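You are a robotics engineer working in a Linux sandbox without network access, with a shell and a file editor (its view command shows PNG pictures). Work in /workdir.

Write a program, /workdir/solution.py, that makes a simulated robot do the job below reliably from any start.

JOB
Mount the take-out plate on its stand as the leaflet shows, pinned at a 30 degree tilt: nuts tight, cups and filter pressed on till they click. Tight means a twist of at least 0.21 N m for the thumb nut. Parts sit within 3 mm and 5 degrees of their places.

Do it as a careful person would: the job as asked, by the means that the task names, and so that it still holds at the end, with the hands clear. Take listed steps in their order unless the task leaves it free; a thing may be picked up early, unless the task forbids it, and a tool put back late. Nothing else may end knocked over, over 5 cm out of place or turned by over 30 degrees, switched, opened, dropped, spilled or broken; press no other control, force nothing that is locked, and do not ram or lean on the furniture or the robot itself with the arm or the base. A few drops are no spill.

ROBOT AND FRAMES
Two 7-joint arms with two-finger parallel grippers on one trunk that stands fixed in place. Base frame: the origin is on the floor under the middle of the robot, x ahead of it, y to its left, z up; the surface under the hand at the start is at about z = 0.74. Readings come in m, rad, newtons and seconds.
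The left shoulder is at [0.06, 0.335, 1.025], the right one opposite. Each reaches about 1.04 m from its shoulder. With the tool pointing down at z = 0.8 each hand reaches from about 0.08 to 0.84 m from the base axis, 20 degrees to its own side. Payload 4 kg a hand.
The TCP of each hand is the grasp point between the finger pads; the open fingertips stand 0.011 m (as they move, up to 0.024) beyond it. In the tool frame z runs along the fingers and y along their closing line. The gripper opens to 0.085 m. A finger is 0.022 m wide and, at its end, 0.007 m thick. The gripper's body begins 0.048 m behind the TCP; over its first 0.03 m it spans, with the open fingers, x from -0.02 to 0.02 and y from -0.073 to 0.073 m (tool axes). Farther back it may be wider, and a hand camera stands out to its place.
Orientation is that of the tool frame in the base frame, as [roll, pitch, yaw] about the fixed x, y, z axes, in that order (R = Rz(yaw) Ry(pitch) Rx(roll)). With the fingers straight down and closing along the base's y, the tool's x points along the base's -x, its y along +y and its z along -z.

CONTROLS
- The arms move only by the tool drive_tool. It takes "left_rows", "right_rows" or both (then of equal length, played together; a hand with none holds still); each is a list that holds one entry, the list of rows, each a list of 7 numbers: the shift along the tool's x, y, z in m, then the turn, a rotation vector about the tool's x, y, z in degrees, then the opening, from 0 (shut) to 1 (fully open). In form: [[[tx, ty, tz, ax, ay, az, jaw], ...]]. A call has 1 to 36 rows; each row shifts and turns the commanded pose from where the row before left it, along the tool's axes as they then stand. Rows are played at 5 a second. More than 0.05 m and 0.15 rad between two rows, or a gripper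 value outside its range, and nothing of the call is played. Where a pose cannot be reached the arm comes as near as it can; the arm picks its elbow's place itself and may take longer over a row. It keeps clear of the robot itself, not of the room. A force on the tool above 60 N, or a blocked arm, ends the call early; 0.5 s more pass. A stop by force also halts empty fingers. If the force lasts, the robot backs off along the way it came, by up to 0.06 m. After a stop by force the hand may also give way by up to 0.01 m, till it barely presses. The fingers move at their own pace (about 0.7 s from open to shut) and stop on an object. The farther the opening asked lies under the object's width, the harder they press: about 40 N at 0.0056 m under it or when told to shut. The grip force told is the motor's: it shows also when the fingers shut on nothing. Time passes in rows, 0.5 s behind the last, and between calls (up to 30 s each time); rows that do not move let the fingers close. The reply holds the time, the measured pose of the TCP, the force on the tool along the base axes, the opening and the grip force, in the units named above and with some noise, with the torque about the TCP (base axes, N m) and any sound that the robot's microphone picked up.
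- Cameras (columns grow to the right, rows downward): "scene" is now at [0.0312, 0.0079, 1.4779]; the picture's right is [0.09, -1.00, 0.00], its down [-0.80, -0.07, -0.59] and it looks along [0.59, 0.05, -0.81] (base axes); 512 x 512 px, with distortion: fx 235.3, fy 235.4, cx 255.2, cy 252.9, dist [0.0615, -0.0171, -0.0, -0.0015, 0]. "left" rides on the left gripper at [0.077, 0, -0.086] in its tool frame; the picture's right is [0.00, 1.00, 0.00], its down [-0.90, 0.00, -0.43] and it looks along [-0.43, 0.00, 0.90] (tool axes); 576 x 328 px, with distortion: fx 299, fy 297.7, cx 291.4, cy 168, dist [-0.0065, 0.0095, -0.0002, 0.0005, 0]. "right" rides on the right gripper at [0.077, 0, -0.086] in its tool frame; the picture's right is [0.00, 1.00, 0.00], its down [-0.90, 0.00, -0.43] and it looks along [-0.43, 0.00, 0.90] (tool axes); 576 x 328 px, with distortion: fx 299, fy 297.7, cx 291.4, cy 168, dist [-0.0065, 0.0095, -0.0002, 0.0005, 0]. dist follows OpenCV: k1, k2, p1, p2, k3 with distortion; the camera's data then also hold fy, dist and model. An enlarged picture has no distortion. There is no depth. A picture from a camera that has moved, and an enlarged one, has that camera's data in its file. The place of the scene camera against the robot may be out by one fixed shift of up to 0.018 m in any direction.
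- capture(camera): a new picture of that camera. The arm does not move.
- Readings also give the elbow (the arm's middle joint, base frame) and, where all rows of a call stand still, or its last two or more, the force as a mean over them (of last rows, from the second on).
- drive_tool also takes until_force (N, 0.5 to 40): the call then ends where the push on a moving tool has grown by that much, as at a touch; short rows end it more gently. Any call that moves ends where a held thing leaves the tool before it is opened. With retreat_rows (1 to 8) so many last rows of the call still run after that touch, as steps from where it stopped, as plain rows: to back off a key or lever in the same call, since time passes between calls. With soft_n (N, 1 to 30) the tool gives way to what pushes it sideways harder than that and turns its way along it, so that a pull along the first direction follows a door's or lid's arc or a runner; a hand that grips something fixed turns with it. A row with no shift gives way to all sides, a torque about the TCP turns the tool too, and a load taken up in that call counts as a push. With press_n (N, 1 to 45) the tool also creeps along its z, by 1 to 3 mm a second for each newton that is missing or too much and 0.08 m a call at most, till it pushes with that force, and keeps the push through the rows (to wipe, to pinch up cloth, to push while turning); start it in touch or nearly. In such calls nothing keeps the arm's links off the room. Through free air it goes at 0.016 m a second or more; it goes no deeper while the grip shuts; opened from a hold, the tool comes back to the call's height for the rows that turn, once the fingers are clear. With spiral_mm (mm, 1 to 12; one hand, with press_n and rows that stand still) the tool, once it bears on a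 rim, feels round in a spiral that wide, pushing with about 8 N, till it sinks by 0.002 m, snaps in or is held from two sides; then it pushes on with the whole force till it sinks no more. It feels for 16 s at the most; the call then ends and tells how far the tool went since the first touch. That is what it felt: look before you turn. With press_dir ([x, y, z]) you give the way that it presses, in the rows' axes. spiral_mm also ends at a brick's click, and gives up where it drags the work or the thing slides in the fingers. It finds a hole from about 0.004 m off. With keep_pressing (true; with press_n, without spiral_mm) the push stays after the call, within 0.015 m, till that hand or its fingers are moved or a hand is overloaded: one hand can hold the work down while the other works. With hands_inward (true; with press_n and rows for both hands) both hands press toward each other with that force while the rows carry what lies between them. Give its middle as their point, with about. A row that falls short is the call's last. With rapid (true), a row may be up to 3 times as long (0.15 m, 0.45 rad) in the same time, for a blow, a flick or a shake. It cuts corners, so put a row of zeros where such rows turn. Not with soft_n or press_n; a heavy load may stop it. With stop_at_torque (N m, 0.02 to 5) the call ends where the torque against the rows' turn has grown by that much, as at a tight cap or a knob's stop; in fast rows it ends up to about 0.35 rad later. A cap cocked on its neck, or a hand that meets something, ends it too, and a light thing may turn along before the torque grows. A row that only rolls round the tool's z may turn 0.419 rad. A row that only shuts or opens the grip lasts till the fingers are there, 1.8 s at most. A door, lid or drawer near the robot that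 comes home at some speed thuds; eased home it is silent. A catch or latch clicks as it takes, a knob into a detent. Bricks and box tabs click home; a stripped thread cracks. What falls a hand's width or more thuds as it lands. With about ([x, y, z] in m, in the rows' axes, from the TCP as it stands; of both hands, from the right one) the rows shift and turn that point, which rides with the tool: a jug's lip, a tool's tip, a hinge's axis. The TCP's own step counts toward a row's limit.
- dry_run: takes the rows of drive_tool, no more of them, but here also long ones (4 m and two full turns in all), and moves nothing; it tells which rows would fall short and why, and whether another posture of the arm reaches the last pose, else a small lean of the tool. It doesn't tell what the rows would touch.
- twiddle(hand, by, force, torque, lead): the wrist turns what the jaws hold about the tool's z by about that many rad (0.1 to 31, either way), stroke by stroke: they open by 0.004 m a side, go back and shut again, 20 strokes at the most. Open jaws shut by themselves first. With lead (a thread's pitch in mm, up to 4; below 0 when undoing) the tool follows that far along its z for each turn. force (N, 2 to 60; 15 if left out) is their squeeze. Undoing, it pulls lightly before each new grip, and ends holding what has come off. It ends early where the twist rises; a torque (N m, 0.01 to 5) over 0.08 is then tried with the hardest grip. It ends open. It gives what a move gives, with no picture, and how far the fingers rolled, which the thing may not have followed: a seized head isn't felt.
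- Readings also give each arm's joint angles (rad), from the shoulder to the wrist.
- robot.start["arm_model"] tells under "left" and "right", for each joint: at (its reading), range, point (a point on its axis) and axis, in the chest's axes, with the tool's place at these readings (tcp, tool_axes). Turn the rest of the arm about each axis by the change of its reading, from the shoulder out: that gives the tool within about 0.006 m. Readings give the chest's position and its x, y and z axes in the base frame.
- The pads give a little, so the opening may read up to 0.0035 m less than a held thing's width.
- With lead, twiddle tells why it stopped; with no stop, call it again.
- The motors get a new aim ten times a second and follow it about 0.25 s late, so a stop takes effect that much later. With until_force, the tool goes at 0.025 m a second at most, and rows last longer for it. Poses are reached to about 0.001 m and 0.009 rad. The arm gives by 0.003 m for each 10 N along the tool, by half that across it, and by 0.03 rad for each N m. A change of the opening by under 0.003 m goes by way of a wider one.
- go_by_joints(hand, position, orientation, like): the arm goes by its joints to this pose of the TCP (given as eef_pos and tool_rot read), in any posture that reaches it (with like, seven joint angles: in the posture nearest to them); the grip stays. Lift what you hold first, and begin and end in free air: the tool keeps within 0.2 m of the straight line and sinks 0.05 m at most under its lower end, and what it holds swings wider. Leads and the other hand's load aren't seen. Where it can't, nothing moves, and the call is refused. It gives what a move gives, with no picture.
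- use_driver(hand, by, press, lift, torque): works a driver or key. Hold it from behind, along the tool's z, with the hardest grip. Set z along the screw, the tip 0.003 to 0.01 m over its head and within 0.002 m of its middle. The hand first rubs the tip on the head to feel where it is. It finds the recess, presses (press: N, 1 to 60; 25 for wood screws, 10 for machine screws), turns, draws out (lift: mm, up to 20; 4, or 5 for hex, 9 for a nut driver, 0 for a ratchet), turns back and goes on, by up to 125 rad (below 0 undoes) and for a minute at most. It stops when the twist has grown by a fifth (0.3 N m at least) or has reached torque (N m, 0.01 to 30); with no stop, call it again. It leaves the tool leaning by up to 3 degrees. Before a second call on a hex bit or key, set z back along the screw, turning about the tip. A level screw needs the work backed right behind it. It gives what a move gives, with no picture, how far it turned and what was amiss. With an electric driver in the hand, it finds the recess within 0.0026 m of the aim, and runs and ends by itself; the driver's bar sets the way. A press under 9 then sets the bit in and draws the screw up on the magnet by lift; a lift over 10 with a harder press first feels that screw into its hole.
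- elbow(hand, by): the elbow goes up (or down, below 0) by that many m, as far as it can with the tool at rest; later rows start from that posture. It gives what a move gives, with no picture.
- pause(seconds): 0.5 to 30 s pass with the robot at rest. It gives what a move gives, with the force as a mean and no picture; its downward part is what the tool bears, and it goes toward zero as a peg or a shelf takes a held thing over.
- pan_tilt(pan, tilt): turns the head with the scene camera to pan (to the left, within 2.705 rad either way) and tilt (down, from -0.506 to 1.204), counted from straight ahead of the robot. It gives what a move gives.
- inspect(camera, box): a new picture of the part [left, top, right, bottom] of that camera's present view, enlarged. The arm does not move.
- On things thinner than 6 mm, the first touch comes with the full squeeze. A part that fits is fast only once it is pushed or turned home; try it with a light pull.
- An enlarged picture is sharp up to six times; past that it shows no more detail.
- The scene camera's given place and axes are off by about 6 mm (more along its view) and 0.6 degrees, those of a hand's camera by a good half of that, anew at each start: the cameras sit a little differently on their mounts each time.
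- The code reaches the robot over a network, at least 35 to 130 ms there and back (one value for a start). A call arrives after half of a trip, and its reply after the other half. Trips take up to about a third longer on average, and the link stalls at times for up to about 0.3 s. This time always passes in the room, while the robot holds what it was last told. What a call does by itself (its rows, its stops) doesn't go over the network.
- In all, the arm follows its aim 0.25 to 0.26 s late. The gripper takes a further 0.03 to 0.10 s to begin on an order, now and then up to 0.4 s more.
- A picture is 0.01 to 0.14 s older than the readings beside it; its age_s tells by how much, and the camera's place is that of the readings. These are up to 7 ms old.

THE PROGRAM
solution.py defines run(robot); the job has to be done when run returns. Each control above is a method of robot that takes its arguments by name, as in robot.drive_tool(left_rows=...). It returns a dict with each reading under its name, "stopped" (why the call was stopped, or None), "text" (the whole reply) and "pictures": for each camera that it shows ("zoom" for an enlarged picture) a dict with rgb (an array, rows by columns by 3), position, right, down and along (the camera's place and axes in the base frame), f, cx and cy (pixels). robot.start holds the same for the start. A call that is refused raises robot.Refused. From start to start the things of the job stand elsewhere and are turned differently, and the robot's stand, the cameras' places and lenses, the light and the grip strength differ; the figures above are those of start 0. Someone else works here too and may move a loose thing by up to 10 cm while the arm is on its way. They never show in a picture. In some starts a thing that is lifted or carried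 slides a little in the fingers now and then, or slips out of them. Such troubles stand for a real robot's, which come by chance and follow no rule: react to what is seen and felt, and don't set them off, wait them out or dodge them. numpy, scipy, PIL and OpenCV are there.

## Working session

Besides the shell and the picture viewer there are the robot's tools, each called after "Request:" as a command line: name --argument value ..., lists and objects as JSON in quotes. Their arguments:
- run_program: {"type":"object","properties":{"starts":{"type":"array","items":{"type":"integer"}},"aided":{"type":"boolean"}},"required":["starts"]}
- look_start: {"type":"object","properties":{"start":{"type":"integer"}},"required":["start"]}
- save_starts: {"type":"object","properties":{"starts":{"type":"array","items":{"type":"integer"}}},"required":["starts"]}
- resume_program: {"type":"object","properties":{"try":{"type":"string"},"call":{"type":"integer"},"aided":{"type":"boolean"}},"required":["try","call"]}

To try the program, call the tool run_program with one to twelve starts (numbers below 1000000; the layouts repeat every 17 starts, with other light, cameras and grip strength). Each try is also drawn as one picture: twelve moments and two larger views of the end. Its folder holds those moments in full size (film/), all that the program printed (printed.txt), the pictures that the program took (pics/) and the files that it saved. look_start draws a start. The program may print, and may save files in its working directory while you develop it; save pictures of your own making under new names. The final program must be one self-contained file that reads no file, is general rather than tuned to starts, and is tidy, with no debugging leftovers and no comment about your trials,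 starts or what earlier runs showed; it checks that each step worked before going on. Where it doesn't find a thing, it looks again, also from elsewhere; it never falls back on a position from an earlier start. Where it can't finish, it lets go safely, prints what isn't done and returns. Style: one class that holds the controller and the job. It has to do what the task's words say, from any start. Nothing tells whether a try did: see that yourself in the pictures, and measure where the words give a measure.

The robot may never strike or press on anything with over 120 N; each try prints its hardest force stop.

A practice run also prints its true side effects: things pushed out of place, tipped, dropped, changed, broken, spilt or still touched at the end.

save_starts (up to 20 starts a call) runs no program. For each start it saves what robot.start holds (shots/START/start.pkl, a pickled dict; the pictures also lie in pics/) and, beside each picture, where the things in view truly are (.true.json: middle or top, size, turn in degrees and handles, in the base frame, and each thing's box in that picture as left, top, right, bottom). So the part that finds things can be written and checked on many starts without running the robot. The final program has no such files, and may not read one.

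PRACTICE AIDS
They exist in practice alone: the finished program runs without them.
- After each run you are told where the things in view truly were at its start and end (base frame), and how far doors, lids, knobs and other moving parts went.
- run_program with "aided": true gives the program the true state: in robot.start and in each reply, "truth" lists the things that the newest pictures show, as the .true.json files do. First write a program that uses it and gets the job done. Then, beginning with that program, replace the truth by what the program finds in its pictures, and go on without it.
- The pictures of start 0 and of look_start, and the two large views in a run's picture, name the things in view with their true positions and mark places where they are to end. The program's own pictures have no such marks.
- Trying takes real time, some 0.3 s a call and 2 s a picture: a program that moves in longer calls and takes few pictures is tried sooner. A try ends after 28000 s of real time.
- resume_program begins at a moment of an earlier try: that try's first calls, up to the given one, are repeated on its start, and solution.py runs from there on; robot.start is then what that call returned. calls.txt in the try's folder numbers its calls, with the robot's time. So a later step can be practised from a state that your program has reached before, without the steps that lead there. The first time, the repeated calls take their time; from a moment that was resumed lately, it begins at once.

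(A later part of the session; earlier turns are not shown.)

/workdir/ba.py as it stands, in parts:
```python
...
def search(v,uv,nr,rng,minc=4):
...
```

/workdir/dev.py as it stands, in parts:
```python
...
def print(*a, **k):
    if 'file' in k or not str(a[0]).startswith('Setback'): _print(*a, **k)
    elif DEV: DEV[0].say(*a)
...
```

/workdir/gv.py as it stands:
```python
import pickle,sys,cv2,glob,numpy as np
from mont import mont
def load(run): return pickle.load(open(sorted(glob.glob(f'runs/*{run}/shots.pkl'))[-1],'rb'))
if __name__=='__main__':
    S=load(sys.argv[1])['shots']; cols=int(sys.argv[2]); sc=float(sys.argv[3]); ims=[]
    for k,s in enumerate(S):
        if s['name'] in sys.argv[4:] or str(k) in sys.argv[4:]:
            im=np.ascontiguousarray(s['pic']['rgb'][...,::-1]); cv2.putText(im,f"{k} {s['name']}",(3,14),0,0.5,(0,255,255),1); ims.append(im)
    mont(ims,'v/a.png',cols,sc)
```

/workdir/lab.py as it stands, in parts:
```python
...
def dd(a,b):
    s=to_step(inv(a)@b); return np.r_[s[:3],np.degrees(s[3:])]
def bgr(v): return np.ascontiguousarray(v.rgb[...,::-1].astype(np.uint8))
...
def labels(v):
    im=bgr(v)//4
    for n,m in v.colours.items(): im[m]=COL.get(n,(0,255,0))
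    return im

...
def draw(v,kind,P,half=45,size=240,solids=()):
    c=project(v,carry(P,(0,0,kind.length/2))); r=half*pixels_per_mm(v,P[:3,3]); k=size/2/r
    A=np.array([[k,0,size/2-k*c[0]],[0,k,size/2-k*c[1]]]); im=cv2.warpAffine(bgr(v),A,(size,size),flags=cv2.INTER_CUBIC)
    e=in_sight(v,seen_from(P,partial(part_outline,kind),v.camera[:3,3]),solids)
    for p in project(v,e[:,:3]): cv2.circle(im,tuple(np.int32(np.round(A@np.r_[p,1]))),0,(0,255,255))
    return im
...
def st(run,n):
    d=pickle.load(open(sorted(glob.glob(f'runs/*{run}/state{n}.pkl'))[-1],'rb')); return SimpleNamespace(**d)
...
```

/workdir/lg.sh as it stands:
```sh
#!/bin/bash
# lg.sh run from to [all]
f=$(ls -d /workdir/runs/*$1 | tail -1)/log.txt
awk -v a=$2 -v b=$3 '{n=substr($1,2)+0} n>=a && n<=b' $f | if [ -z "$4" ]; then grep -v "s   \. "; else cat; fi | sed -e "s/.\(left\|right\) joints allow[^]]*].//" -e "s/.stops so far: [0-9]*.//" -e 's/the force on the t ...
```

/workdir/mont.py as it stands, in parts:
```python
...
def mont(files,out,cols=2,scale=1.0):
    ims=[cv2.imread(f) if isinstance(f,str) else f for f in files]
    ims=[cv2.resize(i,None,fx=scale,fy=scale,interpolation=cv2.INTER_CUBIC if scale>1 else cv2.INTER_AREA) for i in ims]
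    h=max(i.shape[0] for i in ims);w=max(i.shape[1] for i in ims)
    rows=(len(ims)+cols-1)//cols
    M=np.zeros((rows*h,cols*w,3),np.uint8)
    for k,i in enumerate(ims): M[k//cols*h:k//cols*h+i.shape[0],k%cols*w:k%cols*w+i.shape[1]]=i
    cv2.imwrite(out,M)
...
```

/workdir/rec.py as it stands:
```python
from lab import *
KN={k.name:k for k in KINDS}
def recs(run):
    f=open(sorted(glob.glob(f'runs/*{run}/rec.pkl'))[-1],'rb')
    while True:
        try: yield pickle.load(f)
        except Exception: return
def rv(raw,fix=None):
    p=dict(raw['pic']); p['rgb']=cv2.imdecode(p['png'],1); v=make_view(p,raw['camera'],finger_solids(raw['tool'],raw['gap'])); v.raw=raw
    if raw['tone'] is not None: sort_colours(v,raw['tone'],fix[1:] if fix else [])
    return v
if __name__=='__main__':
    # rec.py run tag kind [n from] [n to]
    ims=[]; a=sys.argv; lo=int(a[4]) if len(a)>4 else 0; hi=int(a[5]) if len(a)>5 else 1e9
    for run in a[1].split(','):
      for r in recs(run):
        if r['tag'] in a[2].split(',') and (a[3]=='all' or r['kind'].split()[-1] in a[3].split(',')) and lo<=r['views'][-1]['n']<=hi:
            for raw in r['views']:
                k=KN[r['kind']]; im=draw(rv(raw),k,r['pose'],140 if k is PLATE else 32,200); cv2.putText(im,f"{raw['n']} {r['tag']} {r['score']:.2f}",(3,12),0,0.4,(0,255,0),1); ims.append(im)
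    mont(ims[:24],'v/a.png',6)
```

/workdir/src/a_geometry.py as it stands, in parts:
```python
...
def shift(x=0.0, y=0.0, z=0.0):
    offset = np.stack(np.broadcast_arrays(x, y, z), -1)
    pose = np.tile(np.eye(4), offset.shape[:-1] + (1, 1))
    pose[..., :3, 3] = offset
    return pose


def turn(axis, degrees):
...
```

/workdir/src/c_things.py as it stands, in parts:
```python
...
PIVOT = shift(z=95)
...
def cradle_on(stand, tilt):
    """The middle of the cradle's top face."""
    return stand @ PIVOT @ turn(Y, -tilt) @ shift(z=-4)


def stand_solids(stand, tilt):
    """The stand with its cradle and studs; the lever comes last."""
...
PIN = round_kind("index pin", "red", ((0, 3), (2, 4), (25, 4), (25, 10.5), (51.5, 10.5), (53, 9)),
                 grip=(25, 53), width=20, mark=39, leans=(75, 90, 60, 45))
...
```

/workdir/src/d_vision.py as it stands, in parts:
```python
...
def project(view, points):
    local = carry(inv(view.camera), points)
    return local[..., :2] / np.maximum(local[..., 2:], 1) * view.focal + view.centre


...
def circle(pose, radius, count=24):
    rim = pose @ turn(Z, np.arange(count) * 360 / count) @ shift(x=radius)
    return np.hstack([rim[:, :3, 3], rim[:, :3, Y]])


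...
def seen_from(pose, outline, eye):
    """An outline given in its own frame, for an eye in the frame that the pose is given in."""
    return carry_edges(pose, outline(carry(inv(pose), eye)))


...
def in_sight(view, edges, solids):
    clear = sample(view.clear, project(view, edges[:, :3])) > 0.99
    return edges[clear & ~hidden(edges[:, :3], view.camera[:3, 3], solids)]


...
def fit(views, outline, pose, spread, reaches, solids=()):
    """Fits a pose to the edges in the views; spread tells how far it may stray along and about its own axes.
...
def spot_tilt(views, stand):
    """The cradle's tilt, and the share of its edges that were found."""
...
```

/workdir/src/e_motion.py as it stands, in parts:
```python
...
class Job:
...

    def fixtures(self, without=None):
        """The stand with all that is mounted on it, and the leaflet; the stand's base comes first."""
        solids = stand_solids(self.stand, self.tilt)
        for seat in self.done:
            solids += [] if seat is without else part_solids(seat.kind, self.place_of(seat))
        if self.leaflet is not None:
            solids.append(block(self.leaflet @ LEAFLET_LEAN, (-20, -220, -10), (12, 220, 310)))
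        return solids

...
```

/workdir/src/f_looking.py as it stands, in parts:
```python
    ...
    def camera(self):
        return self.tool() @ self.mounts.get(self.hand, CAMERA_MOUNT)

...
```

View /workdir/v/a.png

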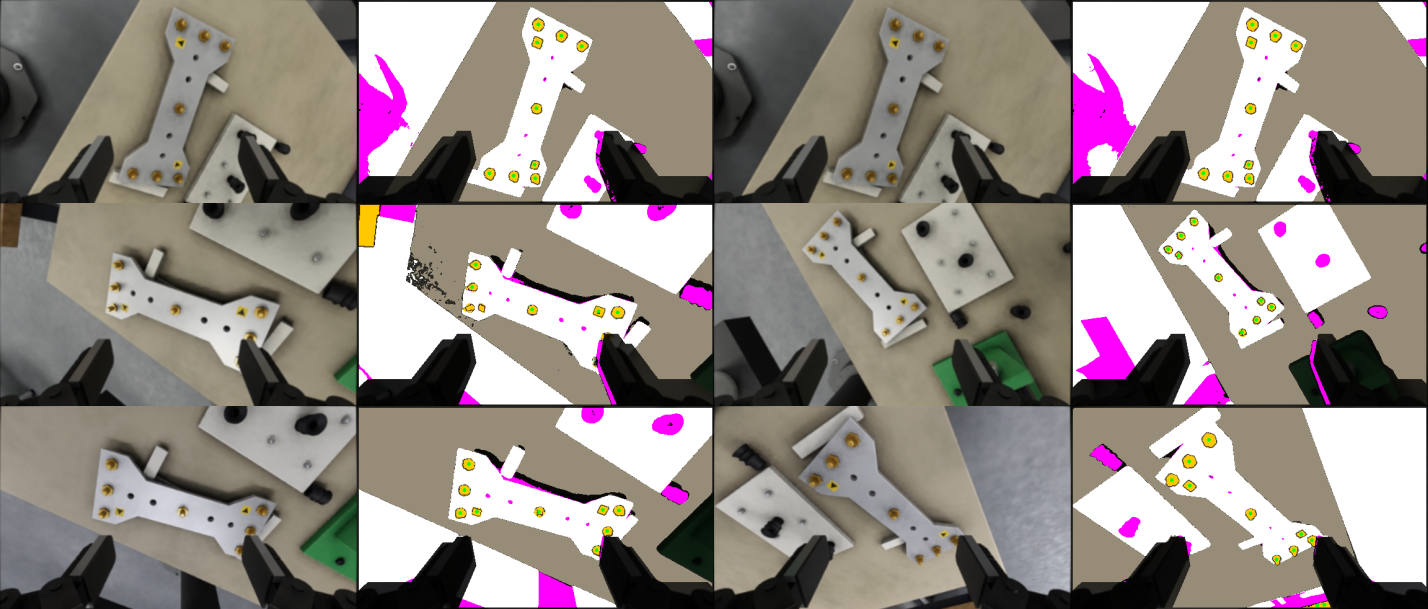

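```bash
cd /workdir && cat lab.py mont.py; python - <<'E'
from rec import *
ims=[]
for s in (0,1,2,5,7,11):
    for r in recs(f'016_start{s}'):
        if r['tag']=='hold' and r['kind']=='index pin':
            v=rv(r['views'][0]); ims.append(draw(v,PIN,r['prior'],40,330)); ims.append(draw(v,PIN,r['pose'],40,330))
mont(ims,'v/a.png',4)
E
```

```text
import glob,pickle,time,sys
exec(''.join(open(f).read() for f in sorted(glob.glob('src/[a-d]_*.py'))))
from mont import mont
from gv import load
np.set_printoptions(precision=2,suppress=True,linewidth=170)
def rd(r,h): return placed(1000*np.array(r[h+'_eef_pos']),Rotation.from_euler('xyz',r[h+'_tool_rot']))
def sv(s,mount=None):
    p=s['pic']
    if s['cam']=='scene': return make_view(p,placed(1000*np.array(p['position']),Rotation.from_matrix(np.column_stack([p['right'],p['down'],p['along']]))),[])
    T=rd(s['state'],s['cam']); b=finger_solids(T,1000*s['state'][s['cam']+'_finger_gap'])
    v=make_view(p,T@(CAMERA_MOUNT if mount is None else mount[s['cam']]),b); v.tool=T; return v
def dd(a,b):
    s=to_step(inv(a)@b); return np.r_[s[:3],np.degrees(s[3:])]
def bgr(v): return np.ascontiguousarray(v.rgb[...,::-1].astype(np.uint8))
RUNS=[0,1,2,4,7,8,9,10,11,12,13,14,16]
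def world(k,D):
    t=[t for t in D['things'] if t['name']=='leaflet'][0]; L=shift(t['centre'][0]*1e3,t['centre'][1]*1e3,740)@turn(Z,t['yaw']+90)@shift(-96)
    return stand_solids(D['stand'],0)[1:]+[block(L@LEAFLET_LEAN,(-8,-218,-5),(12,218,310))]
COL=dict(table=(120,140,150),grey=(255,255,255),black=(255,0,255),brass=(0,200,255),blue=(255,80,0),red=(0,0,255))
def labels(v):
    im=bgr(v)//4
    for n,m in v.colours.items(): im[m]=COL.get(n,(0,255,0))
    return im

def tones(D,M):
    return {h:table_tone([sv(s,M) for s in D['shots'] if s['name']=='calib' and s['cam']==h],D['stand']) for h in HANDS if h in M}
def draw(v,kind,P,half=45,size=240,solids=()):
    c=project(v,carry(P,(0,0,kind.length/2))); r=half*pixels_per_mm(v,P[:3,3]); k=size/2/r
    A=np.array([[k,0,size/2-k*c[0]],[0,k,size/2-k*c[1]]]); im=cv2.warpAffine(bgr(v),A,(size,size),flags=cv2.INTER_CUBIC)
    e=in_sight(v,seen_from(P,partial(part_outline,kind),v.camera[:3,3]),solids)
    for p in project(v,e[:,:3]): cv2.circle(im,tuple(np.int32(np.round(A@np.r_[p,1]))),0,(0,255,255))
    return im
import json
def st(run,n):
    d=pickle.load(open(sorted(glob.glob(f'runs/*{run}/state{n}.pkl'))[-1],'rb')); return SimpleNamespace(**d)
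def pv(run,name,S=None,fix=()):
    f=sorted(glob.glob(f'runs/*{run}/pics/{name}*.png'))[-1]; p=json.load(open(f[:-4]+'.json')); p['rgb']=cv2.imread(f)[...,::-1]
    C=placed(1000*np.array(p['position']),Rotation.from_matrix(np.column_stack([p['right'],p['down'],p['along']]))); h=f[:-4].split('_')[-1]
    v=make_view(p,C,finger_solids(C@inv(CAMERA_MOUNT),85))
    if S: sort_colours(v,S.tones[h],list(fix) or stand_solids(S.stand,S.tilt)[1:]+[block(S.leaflet@LEAFLET_LEAN,(-20,-220,-10),(12,220,310))])
    return v
import sys,cv2,numpy as np
def mont(files,out,cols=2,scale=1.0):
    ims=[cv2.imread(f) if isinstance(f,str) else f for f in files]
    ims=[cv2.resize(i,None,fx=scale,fy=scale,interpolation=cv2.INTER_CUBIC if scale>1 else cv2.INTER_AREA) for i in ims]
    h=max(i.shape[0] for i in ims);w=max(i.shape[1] for i in ims)
    rows=(len(ims)+cols-1)//cols
    M=np.zeros((rows*h,cols*w,3),np.uint8)
    for k,i in enumerate(ims): M[k//cols*h:k//cols*h+i.shape[0],k%cols*w:k%cols*w+i.shape[1]]=i
    cv2.imwrite(out,M)
if __name__=='__main__':
    mont(sys.argv[4:],sys.argv[1],int(sys.argv[2]),float(sys.argv[3]))
```

View /workdir/v/a.png

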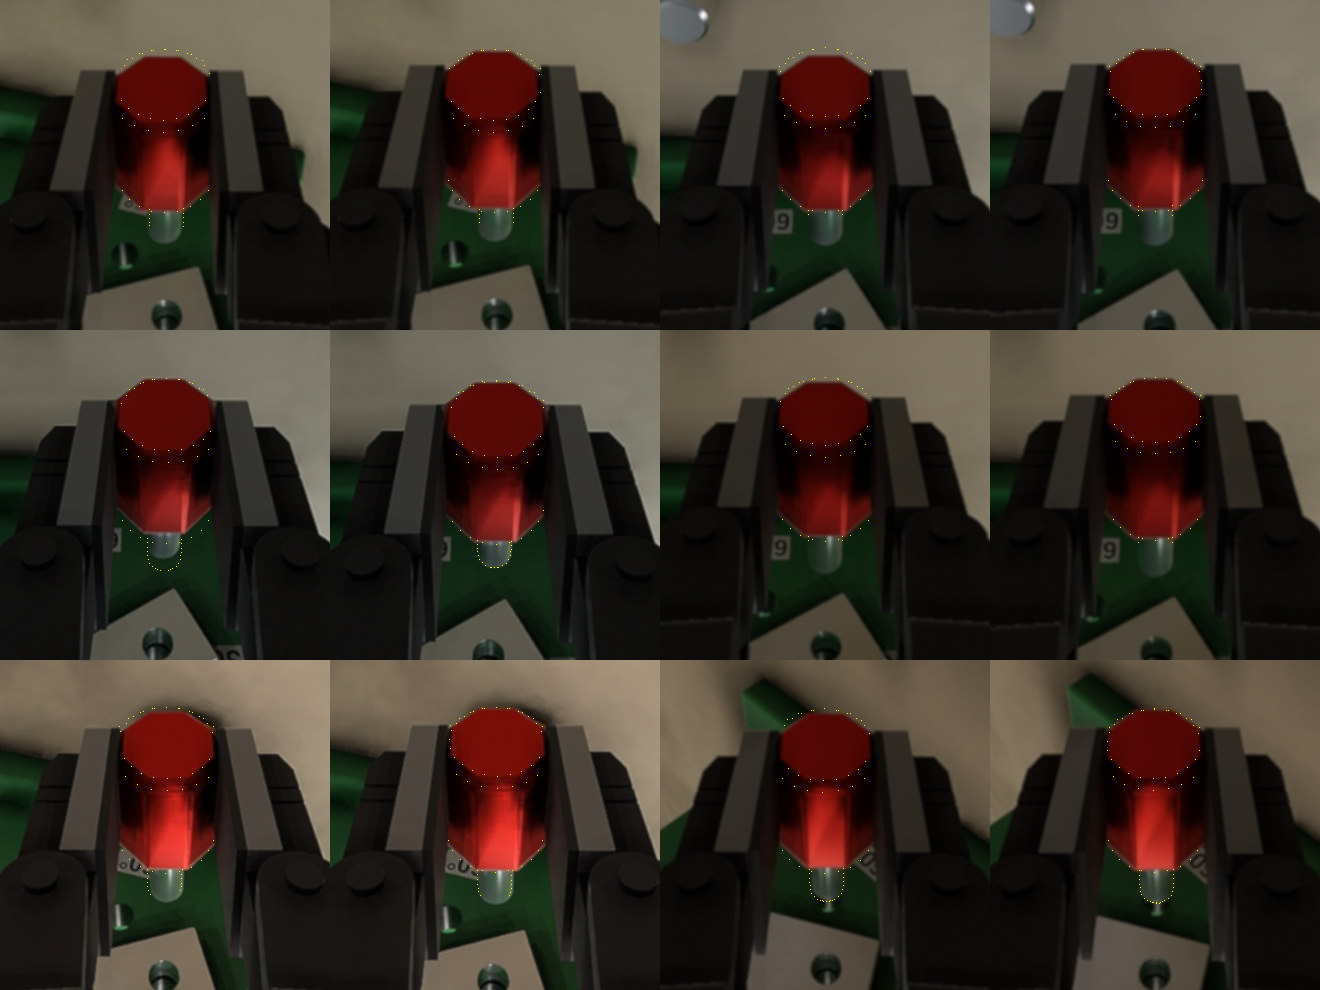

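```bash
cd /workdir && ls runs; grep -h " hold " runs/01[2-6]*/log.txt | wc -l; python - <<'E'
import glob,re,numpy as np
for f in sorted(glob.glob('runs/01[2-6]*/log.txt')):
    for l in open(f):
        if ' hold ' in l and 'priorerr' in l:
            pe=np.array(re.search(r'priorerr \[([^\]]*)\]',l)[1].split(),float); e=np.array(re.search(r' err \[([^\]]*)\]',l)[1].split(),float)
            if (np.linalg.norm(pe)>1.8 or np.linalg.norm(e)>2.2) and 'pin' not in l: print(f[5:-8],re.sub(' +',' ',l.strip()))
E
grep -h "slipped" runs/01[2-6]*/log.txt | grep '!' | cut -c1-150
```

```text
002_start1
003_start0
004_start0
005_start0
006_start0
007_start0
008_start0
009_start0
009_start17
009_start34
010_start11
010_start14
011_start0
011_start1
011_start10
011_start12
011_start13
011_start16
011_start2
011_start4
011_start5
011_start7
011_start8
011_start9
012_start0
012_start1
012_start11
012_start5
013_start0
013_start1
013_start11
013_start2
013_start5
013_start7
014_start11
015_start11
016_start0
016_start1
016_start11
016_start2
016_start5
016_start7
177
012_start1 #325 960s hold dowel S [-33. -73.2 151.9] tilt 30.1 score 0.44 moved [ 0.5 -0.1 -0.4 0.1 0.2 -0. ] err [ 1.1 -0.1 1.2] truetilt 30 priorerr [ 1.7 -0.1 0.8]
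013_start0 #478 1305s hold cup S [ 25.1 386.4 93.9] tilt 2.7 score 0.28 moved [ 0.8 -0. -0.5 0. 2.8 -0. ] err [1.5 0.4 1.8] truetilt 19 priorerr [-0.1 0.3 1.7]
013_start0 #483 1311s hold cup S [ 24.7 385.4 93.9] tilt 2.8 score 0.27 moved [ 0.8 -0. -0.4 0. 2.9 -0. ] err [1. 0.4 1.9] truetilt 19 priorerr [-0.6 0.3 1.8]
013_start0 #488 1318s hold cup S [ 24.6 385.6 93.2] tilt 2.8 score 0.27 moved [ 0.8 -0.1 -0.4 0. 2.9 -0. ] err [1.8 0.2 1.4] truetilt 19 priorerr [0.2 0.1 1.3]
013_start0 #498 1331s hold cup S [ 24.4 386.2 93.8] tilt 2.7 score 0.27 moved [ 0.9 -0.1 -0.4 0. 2.8 -0. ] err [ 1.8 -0.4 1.9] truetilt 19 priorerr [ 0.2 -0.5 1.8]
013_start11 #188 426s hold plate S [-35.9 -0.2 158.2] tilt 29.9 score 0.54 moved [-0.2 -0.1 0.2 -0.4 0. -0.1] err [-0.2 0.3 1.9] truetilt 30 priorerr [-0.2 0.1 2.1]
016_start0 #186 732s hold dowel S [-31.8 -71.6 150.9] tilt 29.9 score 0.69 moved [ 1.3 -0. -2.3 -0. 1.2 -0. ] err [-2.5 0. 2.8] truetilt 29 priorerr [-0.9 0.1 0.5] 3.0
016_start1 #99 230s hold plate S [-35.1 -1.4 154.6] tilt 30.0 score 0.51 moved [-0.2 0.7 -3.6 -0.5 0. -0. ] err [1.3 0. 3.8] truetilt 30 priorerr [ 2.1 -0.1 0.2] 3.7
016_start1 #248 866s hold cup S [-36.6 102.8 159.8] tilt 30.0 score 0.50 moved [ 0.9 0.1 -1.3 -0. -0.1 0. ] err [ 0.1 -0. 2.5] truetilt 30 priorerr [ 1. -0.2 1.2] 1.5
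016_start1 #295 954s hold cup S [ -8.6 102.5 179.7] tilt 29.4 score 0.55 moved [-0.3 0.2 1.5 0. -0.5 -0. ] err [ 0.4 -0.6 2.5] truetilt 29 priorerr [ 0.4 -0.8 4.1] 1.6
016_start1 #342 1049s hold cup S [ -66.9 -102.7 142.8] tilt 29.9 score 0.60 moved [ 0.2 0.1 -1. 0. 0. -0. ] err [ 1.1 -0.4 1.9] truetilt 30 priorerr [ 1.3 -0.5 0.9] 1.0
016_start1 #569 1586s hold cup S [ -6.5 -102.6 180.8] tilt 44.7 score 0.26 moved [ 5.4 -0. 0.9 0. -15. 0. ] err [-7.7 -0.1 5.1] truetilt 119 priorerr [-6. -0. 6.] 7.6
016_start1 #577 1620s hold cup S [ -47.6 -286.9 74.9] tilt 13.4 score 0.40 moved [ 5.5 -0. -0.7 0. -13.6 0. ] err [-9.6 0.5 4.9] truetilt 75 priorerr [-7. 0.5 5.1] 7.0
016_start1 #597 1659s hold cup S [ -8.3 -105.1 177.6] tilt 30.6 score 0.45 moved [ 2.1 0.1 -0.2 0. 0.8 -0. ] err [0.5 0.4 3. ] truetilt 30 priorerr [1.4 0.3 0.9] 2.3
016_start11 #95 229s hold plate S [-36.5 -0.5 157.5] tilt 30.0 score 0.54 moved [-0.1 -0.2 0.3 -0.2 0. -0.1] err [-0.6 -0.3 2.4] truetilt 30 priorerr [-0.8 -0.4 2.7] 0.4
016_start2 #372 1104s hold cup S [-139.2 99.7 73.4] tilt 0.2 score 0.49 moved [-0.7 0.1 -0.8 0. 0.2 0. ] err [ 1. -0.3 -0.3] truetilt 0 priorerr [ 1.3 -0.4 -1.3] 1.1
016_start5 #90 212s hold plate S [-37.1 0.8 156.8] tilt 29.9 score 0.46 moved [ 0.1 0.4 -1.7 0.3 0. 0. ] err [-0.1 0.2 2.2] truetilt 29 priorerr [0.2 0.3 0.4] 1.8
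016_start5 #159 516s hold thumb nut S [-32.8 -41.5 152.7] tilt 30.5 score 0.59 moved [ 1.5 -0.1 -2.4 0. -0.4 -0. ] err [-1.8 0.1 3.4] truetilt 30 priorerr [-0.3 0.2 1. ] 2.8
016_start5 #210 801s hold dowel S [-30.9 -71.6 147.5] tilt 29.9 score 0.67 moved [ 1.8 0.1 -3.7 0.1 1.4 0. ] err [-2. -0.2 4. ] truetilt 29 priorerr [ 0.2 -0.3 0.3] 4.6
016_start7 #148 482s hold thumb nut S [-140.5 -230.8 68.1] tilt 7.4 score 0.32 moved [ 1.3 -0. -1.3 0. -7.5 0. ] err [-6.1 -0.4 -1.3] truetilt 63 priorerr [-6.2 -0.4 -2.6] 4.1
016_start7 #196 734s hold dowel S [-31. 70.4 149.2] tilt 29.9 score 0.55 moved [ 1.6 0. -3.4 0. 1.2 -0. ] err [-2.5 -0.7 3.6] truetilt 31 priorerr [-0.5 -0.7 0.2] 4.1
#365 1093s ! drive_tool the cup slipped out of the fingers S [-100.4  210.6  116. ] [ 0.3  0.4  0.   2.1  0.1  0.5 -0.3] [] [] thud
#119 278s ! drive_tool the thumb nut slipped out of the fingers S [-99.5  41.4 112.8] [0.9 0.7 0.1 1.7 0.5 0.6 0.1] [] [] None
#219 808s ! drive_tool the dowel slipped out of the fingers S [-111.5  -73.2  116.5] [ 0.6  0.5 -0.1  2.   0.9  0.5 -0.4] [] [] None
#238 850s ! drive_tool the dowel slipped out of the fingers S [-139.7 -151.9   88.4] [1.2 0.7 0.2 1.7 0.9 0.3 0.8] [] [] None
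#256 892s ! drive_tool the dowel slipped out of the fingers S [ -61.3 -155.7  158.1] [0.8 0.7 0.  1.7 0.6 0.1 0.9] [] [] thud
#308 968s ! drive_tool the cup slipped out of the fingers S [-90.    5.6 105. ] [-0.4  0.4 -0.3  2.2  0.6  0.4  1.5] [] [] None
```

```bash
cd /workdir && ./lg.sh 016_start1 340 606 | cut -c1-175
```

```text
#342 1049s hold cup S [-66.9 -102.7 142.8] tilt 29.9 score 0.60 moved [0.2 0.1 -1. 0. 0. -0.] err [1.1 -0.4 1.9] truetilt 30 priorerr [1.3 -0.5 0.9] 1.0
#344 1054s in [1.3 0.2 -5.2 -0.2 0. -0.2] 
#345 1056s in [1.3 0.1 -0.3 -0.3 0. -0.1] clicked
#348 1058s seated cup S [-41.7 -102.9 95.] tilt 29.7 score 0.71 moved [-1.1 0. -0.6 -0.4 0.3 0.] err [0.4 0.2 -1.9] truetilt 29 priorerr [1. 0.1 -0.8] ((0.94), (1.3))
#348 1058s STEP 17 mount ['rear right cup'] real 1091 cpu 61
#357 1075s examine cup S [85.1 260. 24.4] tilt 0.0 score 0.62 err [-0.2 0.2 0.5] truetilt 0 
#357 1075s plan left final [inf 2.9] lean 0 part in tool [0. 0. 34.8]
#360 1083s again cup S [86.5 259.7 24.4] tilt 0.0 score 1.11 moved [-1.5 0.3 -0. -0. -0. -0.] err [1.3 -0.1 0.5] truetilt 0 priorerr [-0.2 0.2 0.5] 
#365 1093s ! drive_tool the cup slipped out of the fingers S [-100.4 210.6 116.] [0.3 0.4 0. 2.1 0.1 0.5 -0.3] [] [] thud
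#365 1093s Setback: the cup slipped out of the fingers.
#381 1131s examine cup S [10. -709.1 20.9] tilt 90.0 score -0.13 err [52.5 -606. -76.] truetilt 29 
#390 1156s examine cup S [128. 671.6 14.4] tilt 0.0 score -0.26 err [-43.5 477.8 3.5] truetilt 90 
#409 1202s examine cup S [-5.9 -670.8 20.9] tilt 90.0 score 0.13 err [36.5 -567.7 -76.] truetilt 29 
#433 1254s examine cup S [64.5 664.4 14.4] tilt 0.0 score -0.23 err [-107. 470.6 3.5] truetilt 90 
#440 1272s examine cup S [-261.5 -110.7 20.9] tilt 90.0 score -0.13 err [-219.4 -7.7 -76.] truetilt 29 
#442 1277s Setback: no loose cup is to be seen.
#456 1311s examine cup S [-58.1 667.9 14.4] tilt 0.0 score -0.35 err [-229.7 474. 3.5] truetilt 90 
#462 1323s examine cup S [246.7 676.1 20.9] tilt 90.0 score -0.19 err [75.1 482.4 10.] truetilt 90 
#488 1381s examine cup S [178.1 -675.2 20.9] tilt 90.0 score -0.24 err [189.5 -571.9 -93.] truetilt 30 
#497 1410s examine cup S [31.5 680.1 34.] tilt 90.0 score -0.32 err [-140. 486.2 23.1] truetilt 90 
#504 1424s examine cup S [-253.5 -431.3 20.9] tilt 90.0 score -0.01 err [-211.2 -328.3 -76.] truetilt 29 
#515 1452s examine cup S [93.3 -701.8 18.5] tilt 0.0 score -0.10 err [104.8 -598.6 -95.3] truetilt 30 
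#522 1477s examine cup S [80.7 696. 14.4] tilt 0.1 score -0.26 err [-90.8 502.2 3.5] truetilt 90 
#528 1490s examine cup S [150.1 721.3 20.9] tilt 90.0 score -0.09 err [-21.5 527.6 10.] truetilt 90 
#542 1521s examine cup S [-5.9 -670.7 20.9] tilt 90.0 score 0.13 err [36.6 -567.5 -76.] truetilt 29 
#547 1538s Setback: no loose cup is to be seen.
#557 1555s examine cup S [166.8 194.2 6.2] tilt 0.1 score 0.57 err [-4.4 0.4 -4.7] truetilt 90 
#557 1555s plan left final [inf 5.9] lean 15 part in tool [-4.8 0. 40.2]
#563 1573s again cup S [167.9 194.1 6.2] tilt 0.1 score 0.62 moved [-1.1 0.1 -0. -0. 0. -0.] err [-3.3 0.4 -4.7] truetilt 90 priorerr [-4.4 0.4 -4.7] 
#569 1586s hold cup S [-6.5 -102.6 180.8] tilt 44.7 score 0.26 moved [5.4 -0. 0.9 0. -15. 0.] err [-7.7 -0.1 5.1] truetilt 119 priorerr [-6. -0. 6.] 7.6
#571 1592s in [0.1 0.1 0.4 0.3 -0.1 -0.1] 
#572 1594s in [-1. -1.4 0.3 -0.1 0.2 0.] 
#573 1610s in [-0.2 8.5 4.9 1.6 -1.2 1.] 
#574 1612s in [-0.4 8.5 5.1 1.6 -1. 1.3] 
#574 1612s Setback: the rear right cup did not go home.
#577 1620s hold cup S [-47.6 -286.9 74.9] tilt 13.4 score 0.40 moved [5.5 -0. -0.7 0. -13.6 0.] err [-9.6 0.5 4.9] truetilt 75 priorerr [-7. 0.5 5.1] 7.0
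#588 1637s examine cup S [-81.4 -350.9 10.9] tilt 90.0 score 0.68 err [-0.1 -1.8 0.] truetilt 90 
#588 1637s plan left final [inf inf 9.6 8.] lean 60 part in tool [13. 0. 27.6]
#591 1647s again cup S [-82.2 -350.5 10.9] tilt 90.0 score 0.93 moved [-0. 0.9 0. -0.1 0. -0.] err [-0.9 -1.4 0.] truetilt 90 priorerr [-0.1 -1.8 0.] 
#597 1659s hold cup S [-8.3 -105.1 177.6] tilt 30.6 score 0.45 moved [2.1 0.1 -0.2 0. 0.8 -0.] err [0.5 0.4 3.] truetilt 30 priorerr [1.4 0.3 0.9] 2.3
#599 1664s in [-3.7 -0.3 -2.2 0. -0.1 0.] 
#600 1666s in [0.7 -0.2 0.2 0.2 -0.6 0.1] clicked
#603 1669s seated cup S [19.3 -103.8 130.2] tilt 29.8 score 0.59 moved [-0.7 -0.9 -0.6 -0.5 0.2 -0.] err [0.3 -0.6 -1.7] truetilt 30 priorerr [0.6 0.2 -0.8] ((0.93), (1.4))
#603 1669s STEP 18 step_back [] real 1674 cpu 138
#606 1674s STEP 19 mount ['index pin'] real 1679 cpu 139
```

```bash
cd /workdir && ./lg.sh 016_start11 68 77 all; grep -n "" runs/016_start11/calls.txt | sed -n 70,78p | cut -c1-260; echo; ./lg.sh 016_start7 70 78 all;  echo; ./lg.sh 016_start0 54 60 all; ./lg.sh 016_start7 125 175 | cut -c1-200
```

```text
#68 175s . drive l [538.3 -258.9 820.6] F [-0.3 -0.5 0.2] gap 19.9 
#69 175s hold index pin S [-45.7 -233.8 64.8] tilt 90.8 score 0.66 moved [-3.2 0.2 -5.1 0.1 -1.1 0.] err [-2.2 0.2 4.4] truetilt 90 priorerr [1.8 0.1 -0.5] 6.5
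#70 177s . drive l [535.3 -231.1 824.1] F [-1.1 -0.4 0.1] gap 19.9 {'until_force': 5} 
#71 180s . drive l [536.7 -215.4 824.2] F [0.3 0.1 -0.6] gap 19.9 {'until_force': 5} ['stopped in row 12: FORCE
#71 180s in [20.7 -0.9 -5. -0. 0.2 -0.] 
#72 182s . drive l [534.2 -214.6 825.7] F [2. -12.2 -2.1] gap 19.9 {'press_n': 12} 
#72 182s in [19.2 -0.2 -7.5 0.1 1.8 0.2] 
#73 188s . drive l [539.7 -190.4 820.9] F [-0.2 -0.8 -1.3] gap 19.9 {'press_n': 12, 'spiral_mm': 4} ['the left tool went since the first touch: [0.0054, 0.0243, -0.0045]', 'stopped in row 8:
#73 188s in [-2.5 -0.7 5.4 -0.3 -2.5 -0.3] 
#74 190s . drive l [539.7 -190.5 820.9] F [0.4 -0.5 -0.6] gap 25.8 
#75 192s . go_by l [540. -259.8 820.3] F [-0.6 0.3 -0.6] gap 25.8 
#76 192s seated index pin S [-47.6 -171.8 66.2] tilt 90.9 score 0.38 moved [-0.4 -0.8 2.3 0.7 -0.5 -0.] err [0.5 1.3 -1.2] truetilt 93 priorerr [0.4 3.6 0.] ((0.16), (2.5))
#77 194s . go_by l [550.6 -201. 895.2] F [0.6 -0.3 0.1] gap 25.8 
70:70 176.9 s drive_tool
71:71 179.9 s drive_tool
72:72 182.1 s drive_tool
73:73 188.3 s drive_tool
74:74 189.6 s drive_tool
75:75 192.1 s go_by_joints
76:76 192.3 s inspect
77:77 194.3 s go_by_joints
78:78 196.0 s go_by_joints

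#70 159s . drive l [548.2 -160.8 824.8] F [0.6 -1.3 0.1] gap 20.3 
#71 159s hold index pin S [-46.4 -235.7 64.] tilt 91.4 score 0.58 moved [-2.4 0.2 -4.1 0.1 -1.2 0.] err [-2.6 0.1 3.2] truetilt 90 priorerr [0.6 -0.1 -0.7] 5.3
#72 161s . drive l [546.3 -129.6 829.] F [0.4 -0.2 0.5] gap 20.3 {'until_force': 5} 
#73 164s . drive l [544.9 -115.4 829.] F [-1.1 -0.3 -0.6] gap 20.3 {'until_force': 5} ['stopped in row 11: FORCE
#73 164s in [20.6 1.7 -5.7 0. 0.5 0.2] 
#74 166s . drive l [544.3 -115.1 829.7] F [2.2 -12.7 -2.4] gap 20.3 {'press_n': 12} 
#74 166s in [20.1 2.1 -6.4 0.2 1.2 0.4] 
#75 173s . drive l [547.6 -90.3 825.5] F [0. -0.3 0.6] gap 20.3 {'press_n': 12, 'spiral_mm': 4} ['the left tool went since the first touch: [0.0035, 0.0246, -0.004]', 'stopped in row 8: it s
#75 173s in [-2.8 -0. 4.3 -0.5 -2. -0.5] 
#76 174s . drive l [547.5 -90.3 825.6] F [0.8 0.9 0.1] gap 26.7 
#77 176s . go_by l [547.6 -160.1 825.2] F [0.6 0. -0.5] gap 26.7 
#78 176s seated index pin S [-47.8 -170.5 67.2] tilt 90.5 score 0.50 moved [-0.2 -0. 1. 0.5 -0.2 0.] err [0.2 -0.5 -0.2] truetilt 93 priorerr [0.3 0.5 0.2] ((0.06), (1.1))

#54 136s . drive r [548. -261.1 824.6] F [-0.3 0.6 0.4] gap 20.1 
#55 136s hold index pin S [-47.3 -237.6 66.4] tilt 90.5 score 0.46 moved [-1.1 -0.1 -3. -0. -0.3 -0.] err [-2.7 -0.6 3.] truetilt 90 priorerr [-0.2 -0.4 1.1] 3.2
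#56 138s . drive r [548.7 -230.5 825.7] F [-0.3 0.2 0.2] gap 20.1 {'until_force': 5} 
#57 143s . drive r [547.8 -189.1 825.3] F [-0.4 -0.8 -1.] gap 20.1 {'until_force': 5} 
#57 143s in [-3.5 -0.1 1.5 -0. 0.1 0.2] 
#58 144s . drive r [547.8 -188. 826.3] F [0.2 -0.9 0.2] gap 25.5 
#59 145s . go_by r [547.7 -258.3 826.5] F [0.7 0.3 -0.1] gap 25.5 
#60 145s seated index pin S [-47.6 -169.4 67.6] tilt 90.2 score 0.43 moved [0.1 0.2 -0.1 0.2 0. 0.] err [0.6 -0.3 0.2] truetilt 93 priorerr [0.6 -0.5 0.1] ((0.02), (0.3))
#129 440s seated thumb nut S [-5.6 42.1 105.3] tilt 29.8 score 0.69 moved [0.2 -0.2 -0.5 -2. 0.3 0.] err [0.2 0.2 -1.] truetilt 30 priorerr [-0.3 0.1 -0.8] ((0.89), (1.2))
#129 440s STEP 8 mount ['right thumb nut'] real 484 cpu 16
#138 457s examine thumb nut S [-41.6 -197.7 8.5] tilt 0.1 score 0.97 err [0.3 -0.6 0.2] truetilt 0 
#138 457s plan right rest [-140. -230. 0.] up 1 [inf inf 9.6 11.5] lean 15 part in tool [2.8 0. 30.2]
#142 473s again thumb nut S [-41.4 -197.1 8.5] tilt 0.1 score 1.12 moved [0.5 -0.4 0. -0. 0. -0.] err [0.5 -0. 0.2] truetilt 0 priorerr [0.3 -0.6 0.2] 
#148 482s hold thumb nut S [-140.5 -230.8 68.1] tilt 7.4 score 0.32 moved [1.3 -0. -1.3 0. -7.5 0.] err [-6.1 -0.4 -1.3] truetilt 63 priorerr [-6.2 -0.4 -2.6] 4.1
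#159 501s examine thumb nut S [-120. -241.4 8.5] tilt 0.0 score 1.02 err [-0.1 0.6 0.2] truetilt 0 
#159 501s plan right final [1.3 2.4] lean 0 part in tool [0. 0. 30.6]
#162 505s again thumb nut S [-120. -241.9 8.5] tilt 0.0 score 0.97 moved [0.4 -0.2 -0. 0. 0. 0.] err [-0.1 0.1 0.2] truetilt 0 priorerr [-0.1 0.6 0.2] 
#168 516s hold thumb nut S [-33.7 -42.6 154.5] tilt 29.6 score 0.68 moved [0.8 -0. -0.7 0. 0.5 -0.] err [-1.2 0.1 0.4] truetilt 30 priorerr [-0.3 0.1 -0.3] 1.2
#170 520s in [-0.6 0.2 -7.6 0.1 -0.2 0.1] 
```

```bash
cd /workdir && python - <<'E'
from rec import *
ims=[]
for s in (11,0,7):
    for r in recs(f'016_start{s}'):
        if r['tag']=='seated' and r['kind']=='index pin':
            v=rv(r['views'][0]); im=draw(v,PIN,r['prior'],40,330,r['fixtures'][:13]); cv2.putText(im,f"{s} {r['views'][0]['n']}",(3,12),0,0.4,(0,255,0),1); ims.append(im)
mont(ims,'v/a.png',4)
E
```

```text
(no output)
```

View /workdir/v/a.png

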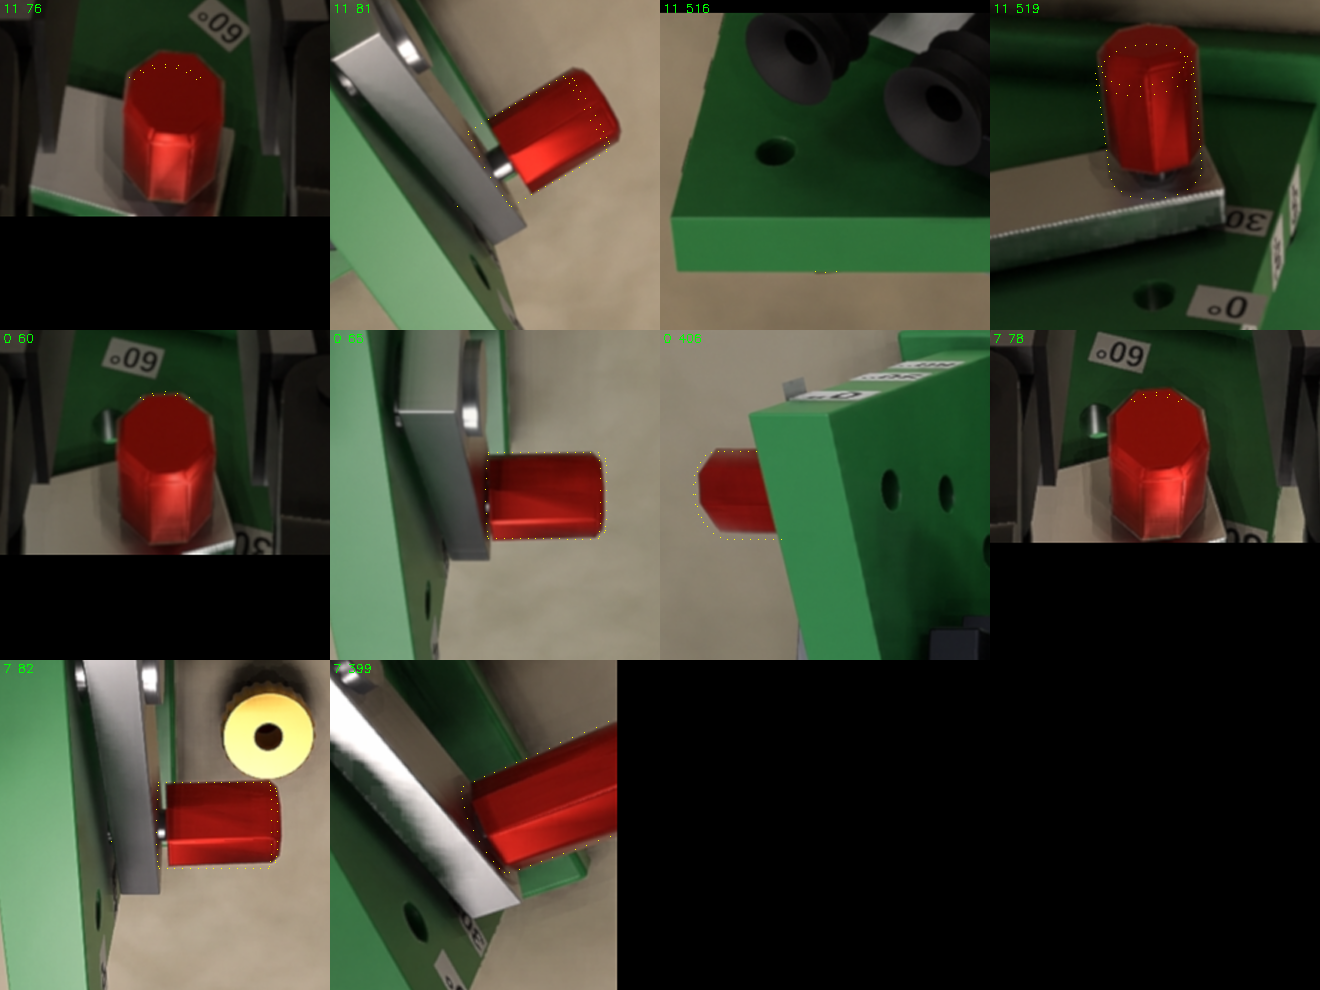

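```bash
cd /workdir && cat > t_tilt.py <<'E'
from rec import *
ims=[]
for run in sys.argv[1].split(','):
    for r in recs(run):
        if r['tag']=='tilt':
            vs=[rv(x) for x in r['views']]; S=r['stand']
            outline=partial(seen_from, shift(z=-4), cradle_outline)
            sh=[fit(vs,outline,S@PIVOT@turn(Y,-g),[0.01]*6,(1,),stand_solids(S,g)[:-1])[1] for g in range(24,37,1)]
            print(run,np.round(r['tilt'],1),np.round(spot_tilt(vs,S),2),np.array(sh))
            if abs(r['tilt']-30)>2:
              for v in vs:
                im=bgr(v); e=in_sight(v,seen_from(cradle_on(S,30),cradle_outline,v.camera[:3,3]),stand_solids(S,30)[:-1])
                for p in project(v,e[:,:3]): cv2.circle(im,tuple(np.int32(np.round(p))),0,(0,255,255))
                ims.append(im)
mont(ims[:8],'v/a.png',2)
E
python t_tilt.py 016_start0,016_start1,016_start2,016_start5,016_start7,016_start11
```

```text
016_start0 29.3 [29.35  0.67] [0.19 0.25 0.35 0.52 0.63 0.65 0.63 0.45 0.33 0.25 0.2  0.16 0.13]
016_start1 26.4 [26.36  0.75] [0.28 0.4  0.55 0.59 0.46 0.39 0.36 0.38 0.27 0.17 0.13 0.1  0.08]
016_start1 31.7 [31.66  0.56] [0.18 0.2  0.23 0.28 0.33 0.41 0.48 0.51 0.46 0.34 0.28 0.21 0.17]
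016_start1 30.2 [30.23  0.35] [0.12 0.17 0.25 0.28 0.26 0.31 0.37 0.25 0.26 0.15 0.13 0.11 0.09]
016_start2 30.3 [30.31  0.7 ] [0.07 0.1  0.15 0.22 0.32 0.49 0.7  0.6  0.49 0.39 0.29 0.23 0.18]
016_start5 30.4 [30.37  0.69] [0.09 0.12 0.15 0.21 0.3  0.45 0.64 0.61 0.4  0.29 0.22 0.16 0.11]
016_start7 33.1 [33.12  0.68] [0.09 0.11 0.13 0.18 0.25 0.37 0.48 0.49 0.53 0.56 0.56 0.51 0.43]
016_start7 29.9 [29.92  0.59] [0.39 0.39 0.41 0.41 0.44 0.55 0.58 0.5  0.4  0.34 0.31 0.29 0.27]
016_start7 30.4 [30.43  0.58] [0.11 0.13 0.15 0.17 0.21 0.29 0.52 0.52 0.47 0.46 0.43 0.39 0.32]
016_start11 34.0 [33.99  0.51] [0.12 0.17 0.22 0.34 0.41 0.32 0.28 0.31 0.42 0.45 0.39 0.32 0.22]
016_start11 27.1 [27.12  0.53] [0.24 0.34 0.41 0.45 0.42 0.41 0.42 0.35 0.22 0.14 0.1  0.08 0.08]
016_start11 30.2 [30.22  0.61] [0.12 0.14 0.16 0.2  0.25 0.36 0.59 0.56 0.38 0.31 0.25 0.18 0.16]
```

View /workdir/v/a.png

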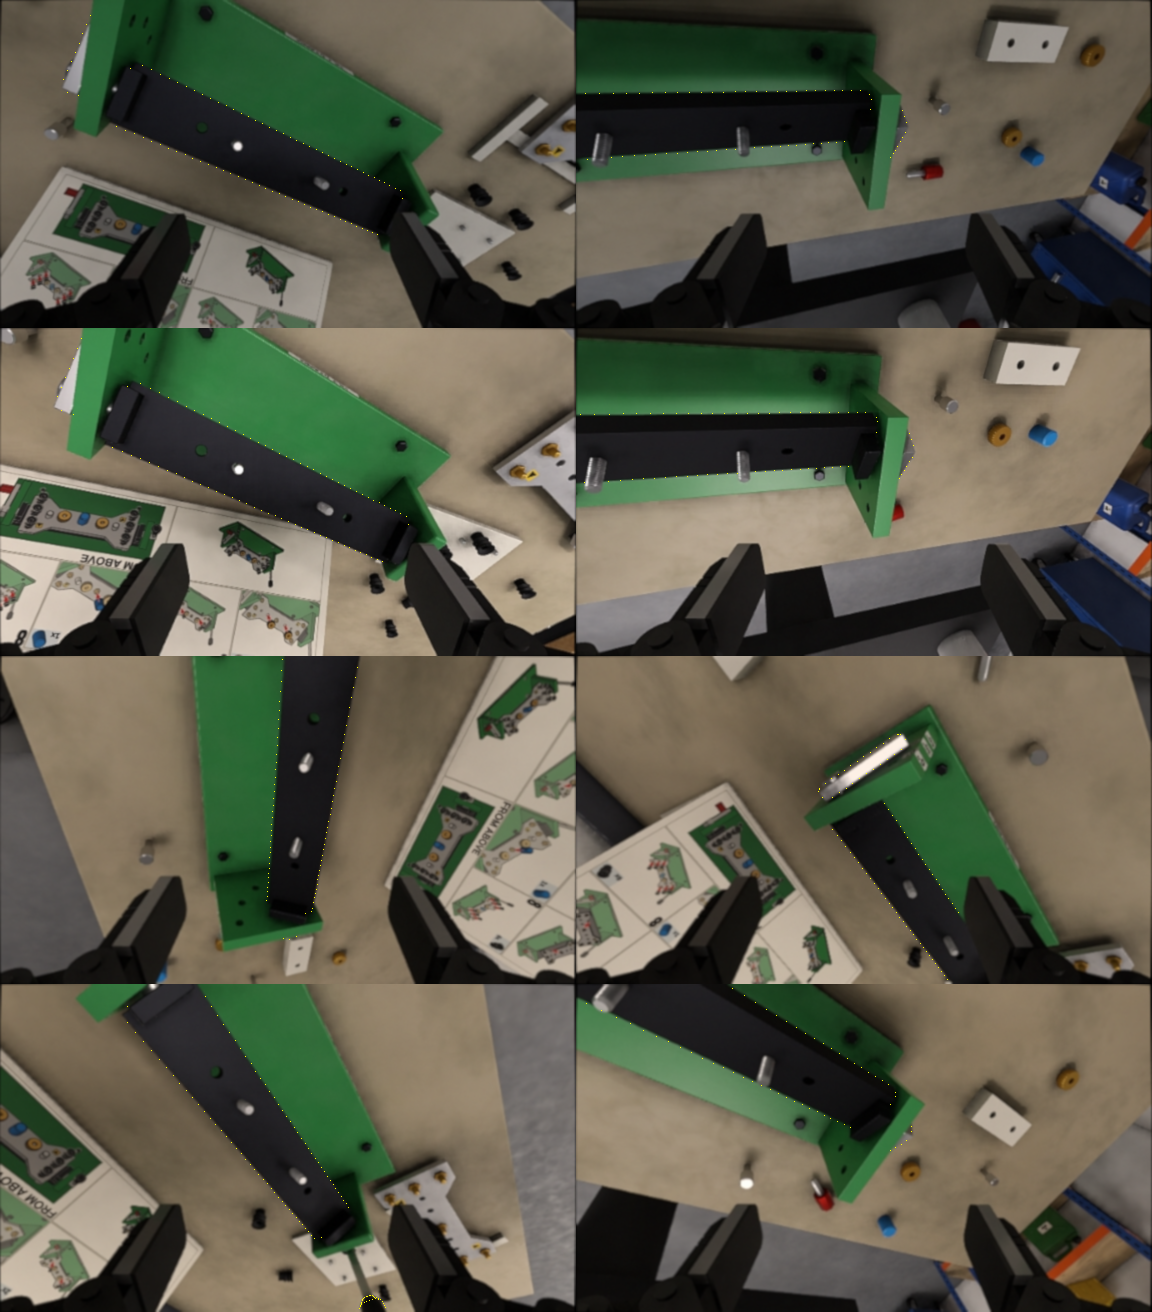

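```bash
cd /workdir && python - <<'E'
from rec import *
S=st('016_start1',17)
print(dd(S.stand,S.leaflet))
fs=sorted(glob.glob('runs/016_start1/pics/*.png')); print(len(fs),fs[-3:])
ims=[]
for r in recs('016_start1'):
    if 550<r['views'][-1]['n']<580:
        for x in r['views']:
            v=rv(x,r['fixtures']); ims.append(cv2.resize(bgr(v),(400,228))); ims.append(cv2.resize(labels(v),(400,228)))
mont(ims,'v/a.png',4)
E
```

```text
[197.06   3.47   0.92   0.    -0.    -0.86]
237 ['runs/016_start1/pics/688_zoom.png', 'runs/016_start1/pics/689_zoom.png', 'runs/016_start1/pics/690_zoom.png']
```

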